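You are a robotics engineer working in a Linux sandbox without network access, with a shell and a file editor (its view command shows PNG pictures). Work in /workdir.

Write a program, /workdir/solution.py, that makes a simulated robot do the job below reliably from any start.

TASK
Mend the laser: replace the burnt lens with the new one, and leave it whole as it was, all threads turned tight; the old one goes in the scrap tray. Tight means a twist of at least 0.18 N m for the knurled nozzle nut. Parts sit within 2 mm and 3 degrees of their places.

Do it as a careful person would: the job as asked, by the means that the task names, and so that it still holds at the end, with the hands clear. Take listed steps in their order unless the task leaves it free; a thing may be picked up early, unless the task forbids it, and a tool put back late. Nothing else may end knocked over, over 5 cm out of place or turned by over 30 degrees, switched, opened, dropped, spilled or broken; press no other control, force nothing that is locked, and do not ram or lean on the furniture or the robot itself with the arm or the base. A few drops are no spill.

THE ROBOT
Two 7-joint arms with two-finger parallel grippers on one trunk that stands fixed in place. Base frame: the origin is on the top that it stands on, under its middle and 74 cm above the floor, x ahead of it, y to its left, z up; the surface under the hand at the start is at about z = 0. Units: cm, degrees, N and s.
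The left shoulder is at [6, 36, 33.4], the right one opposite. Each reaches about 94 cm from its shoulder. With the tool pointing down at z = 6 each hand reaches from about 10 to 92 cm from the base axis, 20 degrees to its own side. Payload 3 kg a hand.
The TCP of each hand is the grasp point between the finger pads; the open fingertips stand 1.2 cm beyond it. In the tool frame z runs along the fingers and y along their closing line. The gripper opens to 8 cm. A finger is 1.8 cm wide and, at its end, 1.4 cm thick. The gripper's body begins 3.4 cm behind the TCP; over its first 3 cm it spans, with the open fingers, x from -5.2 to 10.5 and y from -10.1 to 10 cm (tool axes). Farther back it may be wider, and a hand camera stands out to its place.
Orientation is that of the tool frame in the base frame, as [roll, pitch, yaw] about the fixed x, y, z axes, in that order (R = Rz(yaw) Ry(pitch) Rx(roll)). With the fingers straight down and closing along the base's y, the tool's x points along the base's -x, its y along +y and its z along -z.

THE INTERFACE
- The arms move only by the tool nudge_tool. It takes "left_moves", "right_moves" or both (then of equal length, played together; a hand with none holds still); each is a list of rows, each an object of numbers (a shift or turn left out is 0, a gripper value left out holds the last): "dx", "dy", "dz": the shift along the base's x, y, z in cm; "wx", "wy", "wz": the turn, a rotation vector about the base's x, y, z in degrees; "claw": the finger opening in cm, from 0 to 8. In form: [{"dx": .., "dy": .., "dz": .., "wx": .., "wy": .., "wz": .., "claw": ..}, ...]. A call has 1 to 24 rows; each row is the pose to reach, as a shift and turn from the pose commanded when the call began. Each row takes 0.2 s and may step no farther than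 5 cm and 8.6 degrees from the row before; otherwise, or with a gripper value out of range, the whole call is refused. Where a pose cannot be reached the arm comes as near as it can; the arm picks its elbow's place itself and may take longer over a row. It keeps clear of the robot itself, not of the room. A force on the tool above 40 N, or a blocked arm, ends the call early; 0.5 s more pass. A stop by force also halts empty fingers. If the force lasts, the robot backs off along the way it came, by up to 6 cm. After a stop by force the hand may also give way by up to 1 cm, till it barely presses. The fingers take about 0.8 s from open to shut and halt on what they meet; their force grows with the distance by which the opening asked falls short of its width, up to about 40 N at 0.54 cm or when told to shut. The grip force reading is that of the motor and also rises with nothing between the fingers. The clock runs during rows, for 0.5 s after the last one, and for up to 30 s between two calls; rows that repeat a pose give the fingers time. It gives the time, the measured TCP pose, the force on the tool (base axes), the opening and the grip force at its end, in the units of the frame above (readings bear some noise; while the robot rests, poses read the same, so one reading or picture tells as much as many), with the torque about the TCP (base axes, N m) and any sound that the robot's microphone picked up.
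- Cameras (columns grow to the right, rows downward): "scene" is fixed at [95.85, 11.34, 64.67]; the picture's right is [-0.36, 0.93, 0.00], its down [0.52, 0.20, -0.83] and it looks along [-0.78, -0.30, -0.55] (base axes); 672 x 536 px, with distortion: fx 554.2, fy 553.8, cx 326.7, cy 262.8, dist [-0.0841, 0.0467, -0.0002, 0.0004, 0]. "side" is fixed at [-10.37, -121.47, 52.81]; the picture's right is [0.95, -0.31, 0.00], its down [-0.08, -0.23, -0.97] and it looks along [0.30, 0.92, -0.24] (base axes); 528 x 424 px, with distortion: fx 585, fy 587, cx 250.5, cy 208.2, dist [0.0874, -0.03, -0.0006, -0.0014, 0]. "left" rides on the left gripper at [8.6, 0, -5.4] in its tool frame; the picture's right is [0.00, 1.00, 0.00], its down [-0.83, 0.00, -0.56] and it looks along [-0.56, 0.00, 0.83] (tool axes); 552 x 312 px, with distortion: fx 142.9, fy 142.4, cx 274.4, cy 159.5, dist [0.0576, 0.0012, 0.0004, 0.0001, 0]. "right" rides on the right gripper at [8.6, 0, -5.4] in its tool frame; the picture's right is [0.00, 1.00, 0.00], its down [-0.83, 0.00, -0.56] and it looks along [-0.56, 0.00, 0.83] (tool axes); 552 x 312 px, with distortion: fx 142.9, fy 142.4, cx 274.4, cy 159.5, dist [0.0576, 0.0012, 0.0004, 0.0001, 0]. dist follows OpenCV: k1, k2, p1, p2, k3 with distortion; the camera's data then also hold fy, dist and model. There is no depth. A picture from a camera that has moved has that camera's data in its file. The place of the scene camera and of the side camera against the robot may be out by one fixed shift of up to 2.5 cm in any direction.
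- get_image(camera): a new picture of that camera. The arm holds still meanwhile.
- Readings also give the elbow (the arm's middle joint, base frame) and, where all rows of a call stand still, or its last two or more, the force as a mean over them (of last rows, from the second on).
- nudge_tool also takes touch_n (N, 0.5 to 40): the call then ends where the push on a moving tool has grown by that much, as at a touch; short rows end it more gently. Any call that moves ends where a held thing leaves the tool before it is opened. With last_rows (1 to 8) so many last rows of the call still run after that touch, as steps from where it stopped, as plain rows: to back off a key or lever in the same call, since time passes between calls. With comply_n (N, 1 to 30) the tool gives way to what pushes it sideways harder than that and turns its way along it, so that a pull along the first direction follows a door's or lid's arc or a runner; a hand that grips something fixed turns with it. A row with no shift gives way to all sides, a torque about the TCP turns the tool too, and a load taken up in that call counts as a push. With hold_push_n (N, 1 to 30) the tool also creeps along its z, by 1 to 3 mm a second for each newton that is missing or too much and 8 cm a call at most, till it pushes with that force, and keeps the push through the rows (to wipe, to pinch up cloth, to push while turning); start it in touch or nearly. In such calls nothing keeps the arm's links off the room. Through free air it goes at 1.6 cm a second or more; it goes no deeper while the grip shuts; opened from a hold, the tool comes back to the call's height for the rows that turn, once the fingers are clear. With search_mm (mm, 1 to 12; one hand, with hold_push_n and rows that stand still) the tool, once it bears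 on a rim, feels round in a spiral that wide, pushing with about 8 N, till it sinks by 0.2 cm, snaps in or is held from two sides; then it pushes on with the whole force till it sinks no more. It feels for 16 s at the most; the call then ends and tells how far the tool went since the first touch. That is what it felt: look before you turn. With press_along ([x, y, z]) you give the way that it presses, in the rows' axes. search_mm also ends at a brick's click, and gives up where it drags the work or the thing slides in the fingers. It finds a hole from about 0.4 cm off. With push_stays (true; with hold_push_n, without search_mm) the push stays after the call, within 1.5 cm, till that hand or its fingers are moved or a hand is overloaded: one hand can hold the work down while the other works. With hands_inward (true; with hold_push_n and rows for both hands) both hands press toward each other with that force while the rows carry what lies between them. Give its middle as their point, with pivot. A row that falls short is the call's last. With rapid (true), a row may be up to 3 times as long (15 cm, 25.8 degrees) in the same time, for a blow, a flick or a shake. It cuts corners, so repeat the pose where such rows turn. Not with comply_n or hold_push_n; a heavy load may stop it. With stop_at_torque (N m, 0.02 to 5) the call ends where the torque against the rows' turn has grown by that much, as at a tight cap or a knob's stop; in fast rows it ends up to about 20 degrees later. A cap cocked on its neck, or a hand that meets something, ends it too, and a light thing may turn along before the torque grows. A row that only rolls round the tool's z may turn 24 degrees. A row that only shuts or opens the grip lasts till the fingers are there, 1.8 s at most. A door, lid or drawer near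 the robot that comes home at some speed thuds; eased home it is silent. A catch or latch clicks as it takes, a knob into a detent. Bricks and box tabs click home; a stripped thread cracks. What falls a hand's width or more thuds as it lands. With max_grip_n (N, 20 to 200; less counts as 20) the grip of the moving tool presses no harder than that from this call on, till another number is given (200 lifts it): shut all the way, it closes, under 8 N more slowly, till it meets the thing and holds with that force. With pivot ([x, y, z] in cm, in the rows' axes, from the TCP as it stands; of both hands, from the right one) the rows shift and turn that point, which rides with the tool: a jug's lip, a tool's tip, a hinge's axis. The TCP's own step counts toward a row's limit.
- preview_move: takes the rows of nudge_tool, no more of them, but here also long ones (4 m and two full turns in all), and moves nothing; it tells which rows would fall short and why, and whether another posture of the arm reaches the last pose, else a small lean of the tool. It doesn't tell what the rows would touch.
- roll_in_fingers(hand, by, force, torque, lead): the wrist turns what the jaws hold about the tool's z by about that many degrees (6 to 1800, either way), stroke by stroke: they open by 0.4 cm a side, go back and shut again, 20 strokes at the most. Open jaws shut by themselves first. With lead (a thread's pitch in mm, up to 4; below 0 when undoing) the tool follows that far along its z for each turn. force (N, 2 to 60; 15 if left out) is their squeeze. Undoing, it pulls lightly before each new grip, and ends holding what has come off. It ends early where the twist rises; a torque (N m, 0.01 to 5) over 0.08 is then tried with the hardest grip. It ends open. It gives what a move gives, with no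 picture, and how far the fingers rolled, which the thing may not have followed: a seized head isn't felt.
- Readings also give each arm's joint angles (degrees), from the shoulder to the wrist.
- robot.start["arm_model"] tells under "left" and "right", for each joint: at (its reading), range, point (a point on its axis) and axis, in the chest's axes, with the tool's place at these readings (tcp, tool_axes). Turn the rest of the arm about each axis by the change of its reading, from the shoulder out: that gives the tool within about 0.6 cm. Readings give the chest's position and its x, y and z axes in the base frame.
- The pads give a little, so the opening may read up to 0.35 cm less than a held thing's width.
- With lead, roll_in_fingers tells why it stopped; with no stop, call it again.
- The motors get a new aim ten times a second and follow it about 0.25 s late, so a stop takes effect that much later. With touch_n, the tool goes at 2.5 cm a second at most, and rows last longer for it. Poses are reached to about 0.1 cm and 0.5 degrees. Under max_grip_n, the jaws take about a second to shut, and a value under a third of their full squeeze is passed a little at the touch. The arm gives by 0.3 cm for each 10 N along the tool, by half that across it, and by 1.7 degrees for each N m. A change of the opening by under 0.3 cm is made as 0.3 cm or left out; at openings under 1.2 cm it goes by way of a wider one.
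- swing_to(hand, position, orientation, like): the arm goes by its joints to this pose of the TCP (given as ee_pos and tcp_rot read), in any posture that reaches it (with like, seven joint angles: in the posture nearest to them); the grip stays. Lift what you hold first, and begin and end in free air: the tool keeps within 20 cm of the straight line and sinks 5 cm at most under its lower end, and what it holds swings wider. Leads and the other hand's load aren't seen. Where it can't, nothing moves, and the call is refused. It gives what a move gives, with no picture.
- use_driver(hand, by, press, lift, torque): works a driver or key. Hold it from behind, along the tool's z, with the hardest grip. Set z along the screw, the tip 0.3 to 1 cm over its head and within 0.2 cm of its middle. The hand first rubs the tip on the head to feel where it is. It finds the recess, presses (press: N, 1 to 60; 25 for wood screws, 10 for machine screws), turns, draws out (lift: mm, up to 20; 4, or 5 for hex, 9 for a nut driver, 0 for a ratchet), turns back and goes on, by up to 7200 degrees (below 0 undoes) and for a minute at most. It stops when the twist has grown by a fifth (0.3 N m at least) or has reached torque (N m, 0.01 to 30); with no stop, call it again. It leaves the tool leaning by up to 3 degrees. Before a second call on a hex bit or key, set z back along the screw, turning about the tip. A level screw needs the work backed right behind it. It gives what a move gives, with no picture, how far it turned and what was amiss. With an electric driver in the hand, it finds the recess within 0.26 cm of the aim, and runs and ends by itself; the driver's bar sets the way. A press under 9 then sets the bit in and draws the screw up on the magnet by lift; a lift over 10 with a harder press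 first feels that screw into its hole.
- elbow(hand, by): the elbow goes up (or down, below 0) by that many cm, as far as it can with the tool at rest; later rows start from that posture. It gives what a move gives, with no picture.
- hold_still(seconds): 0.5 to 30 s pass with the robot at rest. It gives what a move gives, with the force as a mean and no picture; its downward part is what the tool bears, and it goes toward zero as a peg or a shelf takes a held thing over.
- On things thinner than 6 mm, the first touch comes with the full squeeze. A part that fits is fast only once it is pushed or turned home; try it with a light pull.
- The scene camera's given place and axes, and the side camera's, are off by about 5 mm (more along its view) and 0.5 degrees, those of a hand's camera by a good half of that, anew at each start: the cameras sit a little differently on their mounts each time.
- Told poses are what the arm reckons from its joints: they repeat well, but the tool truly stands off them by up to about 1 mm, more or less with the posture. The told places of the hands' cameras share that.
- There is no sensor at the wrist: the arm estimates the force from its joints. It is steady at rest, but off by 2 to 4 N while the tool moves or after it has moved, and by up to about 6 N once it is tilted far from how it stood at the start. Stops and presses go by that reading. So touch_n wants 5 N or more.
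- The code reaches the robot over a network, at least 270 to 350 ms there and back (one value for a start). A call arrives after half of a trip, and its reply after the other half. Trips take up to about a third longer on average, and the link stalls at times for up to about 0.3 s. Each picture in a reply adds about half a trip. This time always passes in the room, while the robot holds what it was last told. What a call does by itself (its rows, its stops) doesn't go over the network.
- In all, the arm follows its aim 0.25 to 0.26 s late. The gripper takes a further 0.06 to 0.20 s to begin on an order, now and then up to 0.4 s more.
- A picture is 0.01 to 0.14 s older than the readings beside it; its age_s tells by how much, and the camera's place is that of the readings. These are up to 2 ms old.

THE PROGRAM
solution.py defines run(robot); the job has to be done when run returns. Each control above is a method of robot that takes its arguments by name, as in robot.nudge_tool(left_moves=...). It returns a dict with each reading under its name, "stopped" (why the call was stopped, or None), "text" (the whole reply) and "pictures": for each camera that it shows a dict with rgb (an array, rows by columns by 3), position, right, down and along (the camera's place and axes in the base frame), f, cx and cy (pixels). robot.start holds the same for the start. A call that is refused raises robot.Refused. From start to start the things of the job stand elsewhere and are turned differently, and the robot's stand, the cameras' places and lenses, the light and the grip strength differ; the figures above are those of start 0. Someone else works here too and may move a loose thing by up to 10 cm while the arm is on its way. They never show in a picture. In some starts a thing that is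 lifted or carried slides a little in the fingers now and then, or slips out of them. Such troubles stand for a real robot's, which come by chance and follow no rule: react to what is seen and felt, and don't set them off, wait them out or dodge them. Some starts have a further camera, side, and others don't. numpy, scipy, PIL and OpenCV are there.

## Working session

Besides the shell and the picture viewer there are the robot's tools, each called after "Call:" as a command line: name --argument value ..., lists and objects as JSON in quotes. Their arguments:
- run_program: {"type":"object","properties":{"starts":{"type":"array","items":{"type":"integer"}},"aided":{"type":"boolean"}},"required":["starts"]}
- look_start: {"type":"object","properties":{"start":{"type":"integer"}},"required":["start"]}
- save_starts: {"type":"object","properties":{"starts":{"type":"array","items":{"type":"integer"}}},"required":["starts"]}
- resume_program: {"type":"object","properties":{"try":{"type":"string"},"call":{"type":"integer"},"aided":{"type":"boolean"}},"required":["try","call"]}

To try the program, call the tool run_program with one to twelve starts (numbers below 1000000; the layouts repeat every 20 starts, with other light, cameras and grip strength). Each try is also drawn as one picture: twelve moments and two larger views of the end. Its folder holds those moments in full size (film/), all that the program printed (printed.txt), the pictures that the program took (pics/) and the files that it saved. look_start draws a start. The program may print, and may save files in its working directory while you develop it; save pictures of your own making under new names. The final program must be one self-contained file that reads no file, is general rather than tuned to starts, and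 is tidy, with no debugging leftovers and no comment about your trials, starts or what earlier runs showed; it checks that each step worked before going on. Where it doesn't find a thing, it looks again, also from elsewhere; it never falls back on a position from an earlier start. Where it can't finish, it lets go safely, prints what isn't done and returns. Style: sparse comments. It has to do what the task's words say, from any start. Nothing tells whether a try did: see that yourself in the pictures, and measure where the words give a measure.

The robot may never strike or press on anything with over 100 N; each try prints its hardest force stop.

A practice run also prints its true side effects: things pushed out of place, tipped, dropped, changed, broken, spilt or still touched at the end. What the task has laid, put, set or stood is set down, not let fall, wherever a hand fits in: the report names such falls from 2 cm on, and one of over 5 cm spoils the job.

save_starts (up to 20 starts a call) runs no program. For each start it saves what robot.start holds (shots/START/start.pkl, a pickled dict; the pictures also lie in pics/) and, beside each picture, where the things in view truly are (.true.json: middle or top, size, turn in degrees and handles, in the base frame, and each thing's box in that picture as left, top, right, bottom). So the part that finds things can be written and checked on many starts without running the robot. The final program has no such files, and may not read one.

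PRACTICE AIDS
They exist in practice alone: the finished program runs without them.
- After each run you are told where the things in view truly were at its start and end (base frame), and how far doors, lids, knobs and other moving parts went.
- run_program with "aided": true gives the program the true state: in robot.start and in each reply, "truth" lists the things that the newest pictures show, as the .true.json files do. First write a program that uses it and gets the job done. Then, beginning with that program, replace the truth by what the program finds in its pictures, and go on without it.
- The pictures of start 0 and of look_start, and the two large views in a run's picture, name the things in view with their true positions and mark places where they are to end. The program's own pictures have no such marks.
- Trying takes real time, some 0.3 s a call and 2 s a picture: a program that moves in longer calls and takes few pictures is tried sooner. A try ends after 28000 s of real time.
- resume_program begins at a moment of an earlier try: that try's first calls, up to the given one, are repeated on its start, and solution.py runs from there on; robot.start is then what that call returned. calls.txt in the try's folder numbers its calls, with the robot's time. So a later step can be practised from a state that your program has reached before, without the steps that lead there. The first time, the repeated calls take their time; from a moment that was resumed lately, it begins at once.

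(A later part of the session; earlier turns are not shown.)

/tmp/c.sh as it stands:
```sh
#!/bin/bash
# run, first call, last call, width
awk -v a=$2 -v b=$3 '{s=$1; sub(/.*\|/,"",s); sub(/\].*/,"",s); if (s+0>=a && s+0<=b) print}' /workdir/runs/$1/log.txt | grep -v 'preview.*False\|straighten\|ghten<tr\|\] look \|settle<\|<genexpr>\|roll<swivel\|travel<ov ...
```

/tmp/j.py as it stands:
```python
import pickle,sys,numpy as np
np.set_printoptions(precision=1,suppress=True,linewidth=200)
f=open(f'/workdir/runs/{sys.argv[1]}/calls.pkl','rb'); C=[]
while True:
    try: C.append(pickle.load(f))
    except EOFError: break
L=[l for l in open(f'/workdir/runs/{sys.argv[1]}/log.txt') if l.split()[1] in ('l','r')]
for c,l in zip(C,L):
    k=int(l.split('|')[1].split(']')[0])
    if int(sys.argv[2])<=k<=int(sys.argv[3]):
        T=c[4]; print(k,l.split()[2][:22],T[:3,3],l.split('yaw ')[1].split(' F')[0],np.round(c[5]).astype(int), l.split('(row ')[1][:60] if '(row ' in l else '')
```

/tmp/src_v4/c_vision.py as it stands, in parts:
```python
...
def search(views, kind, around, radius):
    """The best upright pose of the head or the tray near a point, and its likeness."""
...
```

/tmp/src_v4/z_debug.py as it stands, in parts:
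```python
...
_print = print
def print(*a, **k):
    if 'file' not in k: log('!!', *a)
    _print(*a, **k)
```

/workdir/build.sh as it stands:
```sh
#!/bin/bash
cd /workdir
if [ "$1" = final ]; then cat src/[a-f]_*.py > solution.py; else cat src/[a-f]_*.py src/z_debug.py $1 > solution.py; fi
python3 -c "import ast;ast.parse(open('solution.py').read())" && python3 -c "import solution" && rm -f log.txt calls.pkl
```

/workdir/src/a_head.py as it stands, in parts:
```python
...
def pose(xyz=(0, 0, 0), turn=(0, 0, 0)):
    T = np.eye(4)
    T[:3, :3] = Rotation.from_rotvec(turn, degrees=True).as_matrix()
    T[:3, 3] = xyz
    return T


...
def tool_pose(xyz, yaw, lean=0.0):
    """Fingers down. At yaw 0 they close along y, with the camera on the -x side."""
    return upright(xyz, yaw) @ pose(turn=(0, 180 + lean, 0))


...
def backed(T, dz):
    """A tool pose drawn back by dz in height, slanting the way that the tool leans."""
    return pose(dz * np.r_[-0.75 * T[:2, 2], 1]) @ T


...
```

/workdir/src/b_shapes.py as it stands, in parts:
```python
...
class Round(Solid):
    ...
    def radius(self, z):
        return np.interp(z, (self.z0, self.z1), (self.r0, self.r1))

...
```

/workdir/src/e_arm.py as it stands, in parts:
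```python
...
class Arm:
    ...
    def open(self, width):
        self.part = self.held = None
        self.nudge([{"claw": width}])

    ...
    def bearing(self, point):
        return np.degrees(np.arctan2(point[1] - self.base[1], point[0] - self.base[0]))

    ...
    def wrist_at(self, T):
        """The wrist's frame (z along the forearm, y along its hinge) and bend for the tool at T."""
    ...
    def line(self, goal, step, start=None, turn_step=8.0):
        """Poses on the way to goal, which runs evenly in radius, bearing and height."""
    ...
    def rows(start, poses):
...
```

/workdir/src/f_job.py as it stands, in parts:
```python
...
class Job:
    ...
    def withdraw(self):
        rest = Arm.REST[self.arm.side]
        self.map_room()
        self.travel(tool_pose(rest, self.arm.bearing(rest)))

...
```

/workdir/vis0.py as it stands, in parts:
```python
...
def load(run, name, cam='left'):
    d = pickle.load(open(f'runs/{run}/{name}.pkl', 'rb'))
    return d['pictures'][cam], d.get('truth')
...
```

```bash
cd /workdir; grep -n 'take new lens' runs/027_start104/log.txt | head -3;  k=$(grep 'take new lens' runs/027_start104/log.txt | head -1 | sed -e 's/.*|//; s/\].*//'); /tmp/c.sh 027_start104 $k 566 170 | head -30; grep 'preview' runs/027_start104/log.txt | awk -F'|' -v k=$k '{split($2,a,"]"); if (a[1]>k && a[1]<590) print}' | sed -e 's/.*preview//; s/\.[0-9]*//g; s/  */ /g' | awk '{printf "%s;", $0}' | cut -c1-1500; echo; python3 /tmp/j.py 027_start104 603 604; python3 /tmp/j.py 027_start104 915 915
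```

```text
623:[1098|527] == take new lens
687:[1172|583] == take new lens
[527] -> follow burnt lens True [20.68 19.31 0.4 ] [([20.8, 19.3, 1.4], -56.0, 180)]
[527] == take new lens
[544] -> plan_pick new lens False cpu 1.3
[545] r move<travel<withdraw [20.82 19.21 27.82] yaw 135.1 tilt 0.0 F [0.3, -1.0, 1.0] w 5.95 
[546] r move<travel<withdraw [49.42 -2.56 30.4 ] yaw 82.9 tilt 0.1 F [-0.9, 0.3, 1.2] w 5.95 
[547] r move<travel<withdraw [ 58.44 -35.63 32.85] yaw 30.1 tilt 0.2 F [0.2, 0.4, 0.1] w 5.95 
[549] r move<travel<withdraw [ 46.05 -66.1 35.44] yaw -21.9 tilt 0.3 F [1.2, -0.7, 0.0] w 5.95 
[550] r move<travel<withdraw [ 19.03 -82. 37.99] yaw -74.2 tilt 0.0 F [0.4, -0.6, 0.4] w 5.95 
[552] -> plan_pick new lens True cpu 0.7
[553] l open<spread<pick_up [62.04 27.96 48.02] yaw -8.2 tilt 0.2 F [-1.2, -0.3, 0.4] w 6.72 
[554] l move<travel<pick_up [51.76 2.8 34.28] yaw -42.1 tilt 0.3 F [-1.3, 0.2, 0.6] w 6.72 
[556] l move<travel<pick_up [ 30.87 -14.64 20.44] yaw -76.1 tilt 0.1 F [-1.2, -1.0, 0.2] w 6.72 
[558] l move<travel<pick_up [ 7.41 -20.35 8.19] yaw -106.4 tilt 0.3 F [-1.1, 1.1, 0.9] w 6.72 ["left hand out of reach, approached as far as the arm can: row 7 (row 7: th
[559] l move<travel<pick_up [ 7.46 -20.35 8.22] yaw -106.3 tilt 0.1 F [-1.1, 1.0, 0.8] w 6.72 ["left hand out of reach, approached as far as the arm can: row 1 (row 1: th
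[561] l move<sidestep<travel [ 15.46 -20.34 8.2 ] yaw -106.4 tilt 0.1 F [-1.8, 0.2, -0.2] w 6.72 
[562] l move<travel<travel [ 8.98 -20.56 6.2 ] yaw -108.4 tilt 0.2 F [-0.8, 0.9, 0.7] w 6.72 ["left hand out of reach, approached as far as the arm can: row 2 (row 2: the
[563] l move<travel<travel [ 9. -20.55 6.21] yaw -108.5 tilt 0.1 F [-0.3, 0.6, 1.2] w 6.72 ["left hand out of reach, approached as far as the arm can: row 1 (row 1: the a
[565] l move<sidestep<travel [ 17.04 -20.57 6.15] yaw -108.7 tilt 0.0 F [-0.4, 0.1, -0.8] w 6.72 
[566] l move<travel<travel [ 9.64 -20.79 5.42] yaw -109.4 tilt 0.1 F [-2.0, -0.6, 0.5] w 6.72 ["left hand out of reach, approached as far as the arm can: row 2 (row 2: th
 r [ 4 -20 1] yaw 40 tilt 25 False; r [ 4 -20 1] yaw -120 tilt 22 False; r [ 4 -20 1] yaw 40 tilt 40 False; r [ 4 -20 1] yaw 150 tilt 55 False; r [ 4 -20 1] yaw -110 tilt 12 False; r [ 4 -20 1] yaw 120 tilt 12 False; r [ 4 -20 1] yaw -80 tilt 12 False; r [ 4 -20 1] yaw 130 tilt 25 False; r [ 4 -20 1] yaw 140 tilt 40 False; r [ 4 -20 1] yaw -90 tilt 22 False; r [ 4 -20 1] yaw 60 tilt 12 False; r [ 4 -19 1] yaw 100 tilt 25 False; r [ 4 -19 1] yaw 70 tilt 25 False; r [ 4 -19 1] yaw 110 tilt 40 False; r [ 4 -19 1] yaw 80 tilt 40 False; r [ 4 -19 1] yaw 80 tilt 55 False; r [ 4 -19 1] yaw 120 tilt 55 False; l [ 4 -20 1] yaw -110 tilt 0 True; l [ 15 -20 12] yaw -106 tilt 0 True; l [ 17 -20 10] yaw -108 tilt 0 True; l [ 4 -20 31 ] yaw -47 tilt 0 True; l [ 11 -13 9] yaw 111 tilt 0 True; r [ 4 -20 1] yaw 40 tilt 25 False; r [ 4 -20 1] yaw -120 tilt 22 False; r [ 4 -20 1] yaw 40 tilt 40 True;

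603 close<grip<pick_up [  5.  -19.9   1.7] 39.8 tilt 39.9 [ 61  14  16 171  36  34   0] 
604 move<pick_up<take [  5.  -19.9   4.7] 39.8 tilt 39.9 [ 61   5  16 173  34  41   4] 
915 move<travel<withdraw [  5.  -19.9   5.7] 39.9 tilt 39.9 [ 95   2 -18 174  35  44   4] 1: joint 4 at its end (1 is at the shoulder); short by 3.0 c
```

```bash
cd /workdir; grep '|55[89]\]\|\|566\]' runs/027_start104/log.txt | grep 'out of reach' | grep '|55[89]\]\||566\]' | sed -e 's/.*q1,3,7//' | cut -c1-330; python3 /tmp/j.py 027_start104 556 566 | cut -c1-110; k=$(grep 'take new lens' runs/024_start4/log.txt | head -1 | sed -e 's/.*|//; s/\].*//'); python3 /tmp/j.py 024_start4 $k $((k+16)) | cut -c1-110; ls runs/027_start104/film | head -20; python3 - <<'E'
import json,glob
for s in range(20):
    for f in glob.glob(f'/workdir/shots/{s}/pics/*.true.json')[:4]:
        d=json.load(open(f)); d=d if isinstance(d,list) else d.get('things',d)
        L=[t for t in d if t['name']=='lens']
        if L: print(s,L[0].get('centre'),end='; '); break
E
```

```text
 63 24 -3 el [13 15 58]  ["left hand out of reach, approached as far as the arm can: row 7 (row 7: the arm would meet the robot's body; short by 3.4 cm and 4.0 degrees)"]
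 63 24 -3 el [13 15 58]  ["left hand out of reach, approached as far as the arm can: row 1 (row 1: the arm would meet the robot's body; short by 3.3 cm and 4.0 degrees)"]
 63 22 -7 el [14 14 56]  ["left hand out of reach, approached as far as the arm can: row 2 (row 2: the arm would meet the robot's body; short by 1.1 cm and 0.0 degrees)"]
556 move<travel<pick_up [ 30.9 -14.6  20.4] -76.1 tilt 0.1 [ 27  15  37 123 -13  46  -4] 
557 straighten<travel<pick [ 30.7 -14.6  20.4] -76.0 tilt 0.2 [ 46  13  18 123  -5  45  -8] 
558 move<travel<pick_up [  7.4 -20.3   8.2] -106.4 tilt 0.3 [ 63  29  24 123 -22  32  -3] 7: the arm would mee
559 move<travel<pick_up [  7.5 -20.3   8.2] -106.3 tilt 0.1 [ 63  29  24 123 -22  32  -3] 1: the arm would mee
561 move<sidestep<travel [ 15.5 -20.3   8.2] -106.4 tilt 0.1 [ 56  30  23 122 -21  33 -12] 
562 move<travel<travel [  9.  -20.6   6.2] -108.4 tilt 0.2 [ 63  32  23 122 -24  30  -5] 2: the arm would meet
563 move<travel<travel [  9.  -20.5   6.2] -108.5 tilt 0.1 [ 62  32  23 122 -24  30  -5] 1: the arm would meet
565 move<sidestep<travel [ 17.  -20.6   6.2] -108.7 tilt 0.0 [ 57  33  21 120 -22  31 -15] 
566 move<travel<travel [  9.6 -20.8   5.4] -109.4 tilt 0.1 [ 63  33  22 121 -24  30  -7] 2: the arm would meet
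207 move<travel<withdraw [21.  18.8 26.9] 14.6 tilt 0.4 [ 80   8  -6 118   1  54  60] 
208 move<travel<withdraw [49.3 -2.8 29.7] -7.3 tilt 0.3 [ 57   2 -20 122   1  57  44] 
209 straighten<travel<with [49.3 -2.9 29.6] -7.3 tilt 0.3 [ 57   2 -20 122   1  57  44] 
210 move<travel<withdraw [ 58.3 -35.8  32.4] -29.8 tilt 0.3 [ 36  -4 -34 124  -3  60  32] 
211 straighten<travel<with [ 58.3 -35.9  32.4] -29.8 tilt 0.3 [  9  -4  -9 124  -1  60  31] 
212 move<travel<withdraw [ 46.  -66.1  35.3] -51.9 tilt 0.2 [ -9 -10 -26 126  -5  63  19] 
213 straighten<travel<with [ 46.  -66.2  35.2] -51.9 tilt 0.1 [-33  -9  -4 126  -1  63  15] 
214 move<travel<withdraw [ 18.9 -82.   38. ] -74.1 tilt 0.1 [-49 -16 -23 127  -7  67   5] 
215 straighten<travel<with [ 18.9 -82.   38. ] -74.1 tilt 0.1 [-69 -14  -5 127  -2  67   1] 
217 move<travel<pick_up [51.7  2.9 34.3] -45.3 tilt 7.4 [ 37  -1  -1 121   1  54 -10] 
218 move<travel<pick_up [ 31.1 -14.4  20.5] -83.2 tilt 14.9 [ 49   8  14 134   8  24 -27] 
219 move<travel<pick_up [  4.7 -20.1   6.7] -119.6 tilt 21.8 [ 63  30  26 135   5  -1 -40] 
220 move<travel<pick_up [  4.8 -20.1   4.7] -120.2 tilt 22.1 [ 64  34  25 134   4  -3 -41] 
222 move<descend_onto<pick [  4.7 -20.3   2.4] -120.2 tilt 22.1 [ 66  38  23 132   3  -6 -42] 
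00_0s.png
01_49s.png
02_86s.png
03_141s.png
04_230s.png
05_324s.png
06_499s.png
07_659s.png
08_816s.png
09_1008s.png
10_1183s.png
11_1407s.png
0 [15.6, -23.1, 1.0]; 1 [24.2, -30.3, 1.0]; 2 [29.9, -28.3, 1.0]; 3 [14.4, -8.7, 1.0]; 4 [4.7, -20.3, 1.0]; 5 [26.5, -20.1, 1.0]; 6 [14.9, -9.1, 1.0]; 7 [21.5, -19.0, 1.0]; 8 [23.0, -11.5, 1.0]; 9 [35.2, -19.2, 1.0]; 10 [29.7, -19.2, 1.0]; 11 [22.3, -29.3, 1.0]; 12 [20.7, -4.7, 1.0]; 13 [14.1, -0.5, 1.0]; 14 [27.1, -30.4, 1.0]; 15 [15.8, -24.2, 1.0]; 16 [21.0, -24.6, 1.0]; 17 [18.3, -18.7, 1.0]; 18 [22.0, -19.9, 1.0]; 19 [38.5, -22.5, 1.0]; 
```

Call:
look_start --start 4

```text
clock: 0.0
left_ee_pos: [51.71, -0.75, 42.28]
left_tcp_rot: [-180.0, 0.0, 180.0]
left_contact_force: [0.0, 0.0, 0.0]
left_wrist_torque: [0.0, 0.0, 0.0]
left_grip_width: 8.0
left_gripper_force: 0.1
left_joint angles: [34.6, 4.3, 4.3, 99.8, -0.3, 75.9, 39.0]
left_elbow: [14.29, 29.51, 64.3]
right_ee_pos: [46.96, -44.4, 36.9]
right_tcp_rot: [-179.9, 0.0, -179.9]
right_contact_force: [0.0, 0.0, 0.0]
right_wrist_torque: [0.0, 0.0, 0.0]
right_grip_width: 8.0
right_gripper_force: 0.0
right_joint angles: [-10.4, -24.2, -1.1, 138.1, -0.6, 66.1, -11.2]
right_elbow: [0.57, -35.19, 65.59]
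chest position: [-0.01, -0.0, 33.39]
chest axes: [[1.0, -0.0002, 0.0], [0.0002, 1.0, 0.0], [0.0, 0.0, 1.0]]
pictures: runs/028_start4/pics/000_scene.png, runs/028_start4/pics/000_right.png, runs/028_start4/pics/000_left.png, runs/028_start4/pics/000_side.png
```

View /workdir/runs/028_start4/pics/000_scene.png

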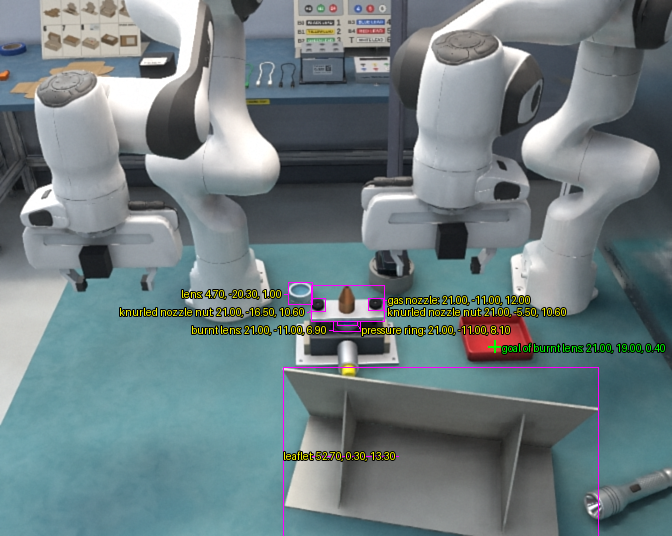

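View /workdir/runs/028_start4/pics/000_side.png

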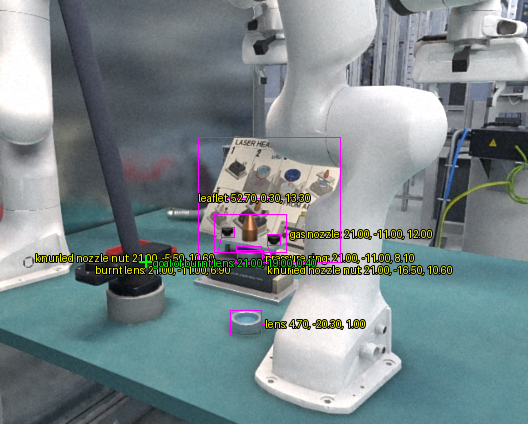

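```bash
cd /workdir; cat > x9.py <<'E'


def run(robot):
    import re
    job = Job(robot); out = open('probe.txt', 'w')
    def why(arm, way):
        poses = [arm.tool]
        for T in way: poses += arm.line(T, 15, poses[-1], 60)
        t = robot.preview_move(**{f"{arm.side}_moves": arm.rows(poses[0], poses[1:25])})['text']
        if 'fall short' not in t: return 'ok'
        m = re.search(r'joint [0-9, ]+', t)
        return 'B' if 'body' in t else 'j' + m.group(0)[6:].replace(' ', '') if m else t[:40]
    left, right = job.arms
    job.arm = left; job.withdraw(); job.arm = right
    for p in ((4.7, -20.3), (15.6, -23.1)):
        _print(p)
        for lean in (25, 40, 55):
            row = []
            for off in range(-70, 41, 10):
                yaw = right.bearing(p) + off; T = tool_pose((*p, 1.7), yaw, lean)
                far = pose(np.r_[20 * (np.array(p) - right.base) / right.radius(p) * (1, .3) + (10, 0), 20]) @ T
                W, b = right.wrist_at(T)
                row.append(f"{yaw:.0f}:{why(right, [far, backed(T, 3), T])}/{np.hypot(right.radius(W[:3, 3]), W[2, 3] - 33.4):.0f}")
            _print(' R', lean, *row)
    job.withdraw(); job.arm = left
    p = (4.7, -20.3)
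    for lean in (0, -12, -22, -35):
        row = []
        for yaw in range(-170, -69, 15):
            T = tool_pose((*p, 1.7), yaw, lean); far = pose((20, 0, 20)) @ T
            row.append(f"{yaw}:{why(left, [far, backed(T, 3), T])}/{left.wrist_at(T)[1]:.0f}")
        _print(' L', lean, *row)
E
./build.sh x9.py
```

```text
(no output)
```

Call:
run_program --starts '[4]' --aided true

```text
start 4: the program ran to its end; ended at 45 s after 105 calls; force stops 0; side effects: none; picture: runs/029_start4/film.png
truly, at the start (base frame, cm): lens middle [4.7, -20.3, 1.0], turned 161.0 degrees; pressure ring middle [21.0, -11.0, 8.1], turned -90.0 degrees; gas nozzle middle [21.0, -11.0, 12.0], turned -90.0 degrees; knurled nozzle nut middle [21.0, -5.5, 10.6], turned -90.0 degrees; knurled nozzle nut middle [21.0, -16.5, 10.6], turned -90.0 degrees; burnt lens middle [21.0, -11.0, 6.9], turned -90.0 degrees; scrap tray top [21.0, 19.0, 0.4], turned -90.0 degrees; leaflet middle [52.7, 0.3, 13.3], turned -102.0 degrees
truly, at the end (base frame, cm): lens middle [4.7, -20.3, 1.0], turned 161.0 degrees; pressure ring middle [21.0, -11.0, 8.1], turned -90.0 degrees; gas nozzle middle [21.0, -11.0, 12.0], turned -90.0 degrees; knurled nozzle nut middle [21.0, -5.5, 10.6], turned -90.0 degrees; knurled nozzle nut middle [21.0, -16.5, 10.6], turned -90.0 degrees; burnt lens middle [21.0, -11.0, 6.9], turned -90.0 degrees; scrap tray top [21.0, 19.0, 0.4], turned -90.0 degrees
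(4.7, -20.3)
 R 25 25:j2,4/16 35:j2,4/17 45:j4/17 55:ok/18 65:B/18 75:B/19 85:B/19 95:B/19 105:B/19 115:B/19 125:B/18 135:B/18
 R 40 25:B/20 35:B/21 45:ok/22 55:ok/23 65:ok/24 75:ok/24 85:ok/24 95:ok/25 105:B/24 115:B/24 125:B/24 135:B/23
 R 55 25:B/25 35:ok/26 45:ok/27 55:ok/29 65:ok/29 75:ok/30 85:ok/30 95:B/30 105:B/30 115:B/30 125:B/29 135:B/29
(15.6, -23.1)
 R 25 -17:j4/16 -7:j4/17 3:j4/17 13:ok/18 23:B/19 33:B/19 43:B/19 53:B/19 63:B/19 73:B/19 83:B/19 93:ok/18
 R 40 -17:B/20 -7:ok/21 3:ok/22 13:ok/23 23:ok/24 33:ok/24 43:ok/25 53:ok/25 63:ok/25 73:ok/24 83:ok/24 93:ok/23
 R 55 -17:B/25 -7:ok/27 3:ok/28 13:ok/29 23:ok/30 33:ok/30 43:ok/31 53:ok/31 63:ok/31 73:ok/30 83:ok/30 93:ok/29
 L 0 -170:left hand would fall short: row 6, 7, 8 /23 -155:left hand would fall short: row 6, 7, 8 /23 -140:left hand would fall short: row 6, 7, 8 /23 -125:left hand would fall short: row 6, 7, 8 /23 -110:left hand would fall short: row 6, 7, 8 /23 -95:left hand would fall short: row 6 (row 6/23 -80:B/23
 L -12 -170:B/20 -155:B/15 -140:B/11 -125:ok/8 -110:ok/5 -95:ok/4 -80:ok/5
 L -22 -170:B/19 -155:B/10 -140:B/2 -125:ok/-5 -110:ok/-10 -95:ok/-12 -80:ok/-11
 L -35 -170:B/19 -155:B/4 -140:ok/-10 -125:ok/-22 -110:ok/-29 -95:ok/-32 -80:ok/-31
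```

```bash
cd /workdir; grep 'INJECT gas\|examine gas' runs/027_start109/log.txt | cut -c1-120 | head -8; grep -B1 -A1 'INJECT gas' runs/027_start109/log.txt | grep travel | cut -c1-90; k=$(grep 'missed the nut' runs/027_start111/log.txt | head -1 | sed -e 's/.*|//; s/\].*//'); /tmp/c.sh 027_start111 $((k-32)) $((k+45)) 165 | grep -v 'move<travel\|open<\|roll<\|close_views' | head -44
```

```text
[486|239] !! INJECT gas nozzle
[513|256] -> examine gas nozzle True [18.48 -8.28  0.65] [([17.7, -8.4, 3.5], 90.0, 13)]
[768|383] !! INJECT gas nozzle
[795|401] -> examine gas nozzle True [11.55 -9.23  2.84] [([14.0, -8.2, 1.7], 114.0, 112)]
[853|430] -> examine gas nozzle False [ 30.06 -22.6    2.84] [([33.0, -25.6, 2.5], 44.0, 95)]
[886|446] -> examine gas nozzle False [ 30.06 -22.6    2.84] [([33.0, -25.6, 2.5], 44.0, 95)]
[909|457] -> examine gas nozzle False [ 30.06 -22.6    2.84] [([33.0, -25.6, 2.5], 44.0, 95)]
[934|469] -> examine gas nozzle False [ 30.06 -22.6    2.84] [([33.0, -25.6, 2.5], 44.0, 95)]
[486|239]    l move<travel<park [21.23 -8.21 15.89] yaw -90.0 tilt 0.3 F [0.8, -0.5, -1.1]
[489|240]    l move<travel<park [17.81 -9.46 15.98] yaw -29.5 tilt 0.2 F [1.0, -0.6, 1.6] 
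[768|383]    l move<travel<install [ 16.   -10.17  16.  ] yaw -0.5 tilt 0.2 F [-1.2, 0.2, 
[770|384]    l move<travel<install [26.12 -5.89 15.96] yaw -0.2 tilt 0.2 F [-1.9, -2.6, 0.
[377] l stroke<screw_on<install [30.87 -0.38 11.88] yaw 115.7 tilt 0.1 F [-3.1, 4.8, 2.7] w 2.46 
[378] l pulls_free<screw_on<install [30.87 -0.38 11.88] yaw 115.9 tilt 0.1 F [-1.4, 2.7, -1.8] w 2.46 row 4: touch 
[382] l regrip<screw_on<install [30.99 -0.38 11.83] yaw 34.6 tilt 0.1 F [-0.8, 3.5, -2.9] w 2.5 
[383] l stroke<screw_on<install [30.87 -0.33 11.75] yaw 109.1 tilt 0.2 F [-5.2, 2.8, -0.6] w 2.5 
[384] l regrip<screw_on<install [30.97 -0.39 11.83] yaw 34.5 tilt 0.3 F [-2.5, 3.4, -1.4] w 2.5 
[385] l stroke<screw_on<install [30.9 -0.4 11.75] yaw 109.2 tilt 0.3 F [-5.6, 1.6, -0.1] w 2.5 
[386] l regrip<screw_on<install [30.96 -0.37 11.86] yaw 33.9 tilt 0.4 F [-3.1, 3.9, -1.5] w 2.5 
[387] l stroke<screw_on<install [30.89 -0.33 11.78] yaw 108.4 tilt 0.2 F [-3.0, 2.8, -0.6] w 2.5 
[388] l regrip<screw_on<install [30.98 -0.4 11.84] yaw 34.3 tilt 0.2 F [-1.7, 2.7, -0.6] w 2.5 
[389] l stroke<screw_on<install [30.9 -0.34 11.75] yaw 108.9 tilt 0.2 F [-4.6, 2.6, -1.5] w 2.5 
[390] l regrip<screw_on<install [30.99 -0.38 11.86] yaw 33.9 tilt 0.1 F [0.7, 2.9, -2.2] w 2.5 
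[391] l stroke<screw_on<install [30.89 -0.34 11.81] yaw 108.7 tilt 0.5 F [-6.2, 4.3, 1.2] w 2.5 
[392] l regrip<screw_on<install [31. -0.37 11.84] yaw 33.5 tilt 0.0 F [-2.3, 2.2, -1.2] w 2.46 
[393] l stroke<screw_on<install [30.89 -0.35 11.77] yaw 108.0 tilt 0.3 F [-2.5, 1.3, -1.8] w 2.46 
[394] l regrip<tighten<screw_on [30.98 -0.4 11.82] yaw 33.0 tilt 0.3 F [-2.5, 3.2, -1.6] w 2.5 
[395] l stroke<tighten<screw_on [30.98 -0.42 11.82] yaw 13.1 tilt 0.3 F [-1.0, 0.7, -2.0] w 2.5 
[396] l stroke<tighten<screw_on [30.98 -0.44 11.81] yaw -7.0 tilt 0.3 F [-1.3, 1.0, -2.1] w 2.5 
[397] l stroke<tighten<screw_on [30.97 -0.46 11.79] yaw -27.1 tilt 0.3 F [-1.8, -0.5, -1.1] w 2.5 
[398] l stroke<tighten<screw_on [30.95 -0.48 11.78] yaw -47.1 tilt 0.1 F [-3.3, -1.8, -0.9] w 2.5 
[399] l stroke<tighten<screw_on [30.94 -0.49 11.78] yaw -67.1 tilt 0.1 F [-3.0, -1.6, -1.3] w 2.5 
[400] l stroke<tighten<screw_on [30.91 -0.49 11.79] yaw -87.1 tilt 0.2 F [-2.6, -2.3, -2.0] w 2.5 
[401] l stroke<tighten<screw_on [30.89 -0.49 11.79] yaw -107.1 tilt 0.3 F [-2.4, -1.1, -1.5] w 2.5 
[402] l stroke<tighten<screw_on [30.88 -0.47 11.79] yaw -127.1 tilt 0.1 F [-5.4, 0.1, -2.6] w 2.5 
[403] l stroke<tighten<screw_on [30.96 -0.4 11.78] yaw -146.9 tilt 0.1 F [-1.5, 1.3, -1.9] w 2.46 
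[404] l stroke<tighten<screw_on [30.98 -0.42 11.78] yaw -166.3 tilt 0.1 F [0.3, -0.2, -2.6] w 2.46 
[405] l stroke<tighten<screw_on [31.02 -0.43 11.83] yaw 173.4 tilt 0.1 F [-0.8, -2.0, -0.9] w 2.5 
[406] l stroke<tighten<screw_on [30.95 -0.46 11.86] yaw 153.6 tilt 0.1 F [-2.6, 2.4, 2.1] w 2.46 
[407] l stroke<tighten<screw_on [31. -0.5 11.79] yaw 133.3 tilt 0.1 F [-1.8, 0.4, 1.6] w 2.5 
[408] l stroke<tighten<screw_on [30.96 -0.48 11.75] yaw 113.3 tilt 0.3 F [-1.4, -2.2, -1.7] w 2.5 
[409] l regrip<tighten<screw_on [30.93 -0.36 11.73] yaw -179.8 tilt 0.5 F [-1.7, 1.6, -2.5] w 3.2 row 6: passed its limit at 40 N 
[409] !! Trying again: the fingers missed the nut.
[409] == recover nozzle nut
[411] l recover<persist<run [30.93 -0.33 15.77] yaw -179.9 tilt 0.4 F [-1.7, 2.1, -2.3] w 3.2 
[412] fit is_seated<find_again<recover at [30.92 -0.41 9.75] d [-0.03 0.01 -0.05] [ 0.9 -0.26 -0. ] support 0.82
[412] -> is_seated nozzle nut True [30.96 -0.42 9.8 ] [([31.0, -0.5, 10.6], 21.0, 0), ([32.7, -29.8, 0.8], -21.0, 0)]
[412] == take nozzle nut
[415] l move<descend_onto<approach_fitted [30.93 -0.44 12.34] yaw 179.7 tilt 0.2 F [-0.8, 0.6, -0.6] w 3.2 
[416] l move<descend_onto<approach_fitted [30.97 -0.37 11.83] yaw 179.7 tilt 0.1 F [-0.8, -0.1, -1.0] w 3.2 
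[418] l regrip<unscrew<take_out [30.93 -0.48 11.9 ] yaw 113.8 tilt 0.4 F [-3.1, 0.8, -1.4] w 2.5 
[419] l stroke<unscrew<take_out [30.85 -0.46 11.96] yaw 39.1 tilt 0.2 F [-3.2, -0.1, -2.3] w 2.46 
[420] l regrip<unscrew<take_out [30.92 -0.45 11.87] yaw 117.3 tilt 0.1 F [-4.4, -0.3, -2.7] w 2.5 
[421] l stroke<unscrew<take_out [30.88 -0.46 11.95] yaw 42.3 tilt 0.3 F [-5.0, 0.7, -1.8] w 2.5 
[422] l regrip<unscrew<take_out [30.94 -0.47 11.9 ] yaw 116.4 tilt 0.3 F [-2.7, 0.3, -2.4] w 2.46 
[423] l stroke<unscrew<take_out [30.87 -0.48 11.99] yaw 41.5 tilt 0.4 F [-5.4, -0.1, -1.6] w 2.46 
```

```bash
cd /workdir; ls; cat build.sh; cat ed.py; wc -l src/*; cat src/a_head.py
```

```text
build.sh
dev.py
e1.py
e2.py
e3.py
e4.py
e5.py
e6.py
e7.py
e8.py
ed.py
ik.py
lib0.py
mont.py
pics
runs
shots
solution.py
src
start0
t1.py
t2.py
tab.py
v
vis0.py
x1.py
x2.py
x3.py
x4.py
x5.py
x6.py
x7.py
x8.py
x9.py
#!/bin/bash
cd /workdir
if [ "$1" = final ]; then cat src/[a-f]_*.py > solution.py; else cat src/[a-f]_*.py src/z_debug.py $1 > solution.py; fi
python3 -c "import ast;ast.parse(open('solution.py').read())" && python3 -c "import solution" && rm -f log.txt calls.pkl
def sub(f,a,b,c=1):
    f={'a':'src/a_head.py','b':'src/b_shapes.py','c':'src/c_vision.py','d':'src/d_room.py','e':'src/e_arm.py','f':'src/f_job.py','z':'src/z_debug.py'}.get(f,f)
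    s=open(f).read(); assert s.count(a)>=1,(f,a)
    if c==1: assert s.count(a)==1,('many',f,a)
    open(f,'w').write(s.replace(a,b))
   95 src/a_head.py
  142 src/b_shapes.py
  240 src/c_vision.py
   70 src/d_room.py
  266 src/e_arm.py
  785 src/f_job.py
   73 src/z_debug.py
 1671 total
"""Replace the burnt lens of the laser head: take it apart, swap the lens, rebuild it, tighten it.

Lengths are in cm, angles in degrees; poses are 4x4 matrices in the base frame.
"""
from collections import namedtuple
from contextlib import suppress
from itertools import chain, islice

import cv2
import numpy as np
from scipy import ndimage
from scipy.spatial.transform import Rotation

inv, norm = np.linalg.inv, np.linalg.norm

# The laser head, measured from the middle of its foot.
LENS_Z, RING_Z, PLATE_Z, NUT_Z = 6.0, 7.3, 9.0, 9.8
STUD_YS, STUD_TOP = (-5.5, 5.5), 11.2
PITCH, THREAD_DEPTH = 0.1, 0.63
TRAY_FLOOR = 0.4

ABOVE_NOZZLE = 11.85  # the lowest TCP at a nut that keeps the palm off the nozzle's tip
NUT_OPENING = 3.25  # any wider, and a finger brushes the nozzle as the wrist rolls
MIN_LEAN = -22  # any farther, and the hand's camera meets the table
TIGHT = 0.2  # N m

ALL_EDGES = "top bottom sides"


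# ---------------------------------------------------------------- poses

def pose(xyz=(0, 0, 0), turn=(0, 0, 0)):
    T = np.eye(4)
    T[:3, :3] = Rotation.from_rotvec(turn, degrees=True).as_matrix()
    T[:3, 3] = xyz
    return T


def upright(xyz, yaw=0.0):
    return pose(xyz, (0, 0, yaw))


def tool_pose(xyz, yaw, lean=0.0):
    """Fingers down. At yaw 0 they close along y, with the camera on the -x side."""
    return upright(xyz, yaw) @ pose(turn=(0, 180 + lean, 0))


def raised(T, dz):
    return pose((0, 0, dz)) @ T


def backed(T, dz):
    """A tool pose drawn back by dz in height, slanting the way that the tool leans."""
    return pose(dz * np.r_[-0.75 * T[:2, 2], 1]) @ T


def apply(T, points):
    return np.asarray(points, float) @ T[:3, :3].T + T[:3, 3]


def turn_between(A, B):
    return Rotation.from_matrix(B[:3, :3] @ A[:3, :3].T).as_rotvec(degrees=True)


def yaw_of(T):
    return np.degrees(np.arctan2(-T[0, 1], T[1, 1]))


def tilt_of(T):
    return np.degrees(np.arccos(np.clip(T[2, 2], -1, 1)))


def righting_lean(held):
    """The tool's lean at which a thing with this pose in the tool frame stands upright."""
    return wrap(np.degrees(np.arctan2(held[0, 2], -held[2, 2])) - 60) + 60


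def alike(A, B):
    return norm((A - B)[:3, 3]) < 3 and norm(turn_between(A, B)) < 11 + 14 * (abs(A[2, 2] - B[2, 2]) < 0.01)


def wrap(angle):
    return (angle + 180) % 360 - 180


def grid(xs, ys, zs):
    axes = np.meshgrid(xs, ys, zs, indexing="ij")
    return np.stack(axes, -1).reshape(-1, 3).astype(float)


def circle(r, z, n=16, y=0.0):
    a = np.arange(n) * 2 * np.pi / n
    return np.c_[r * np.cos(a), y + r * np.sin(a), np.full(n, z)]
```

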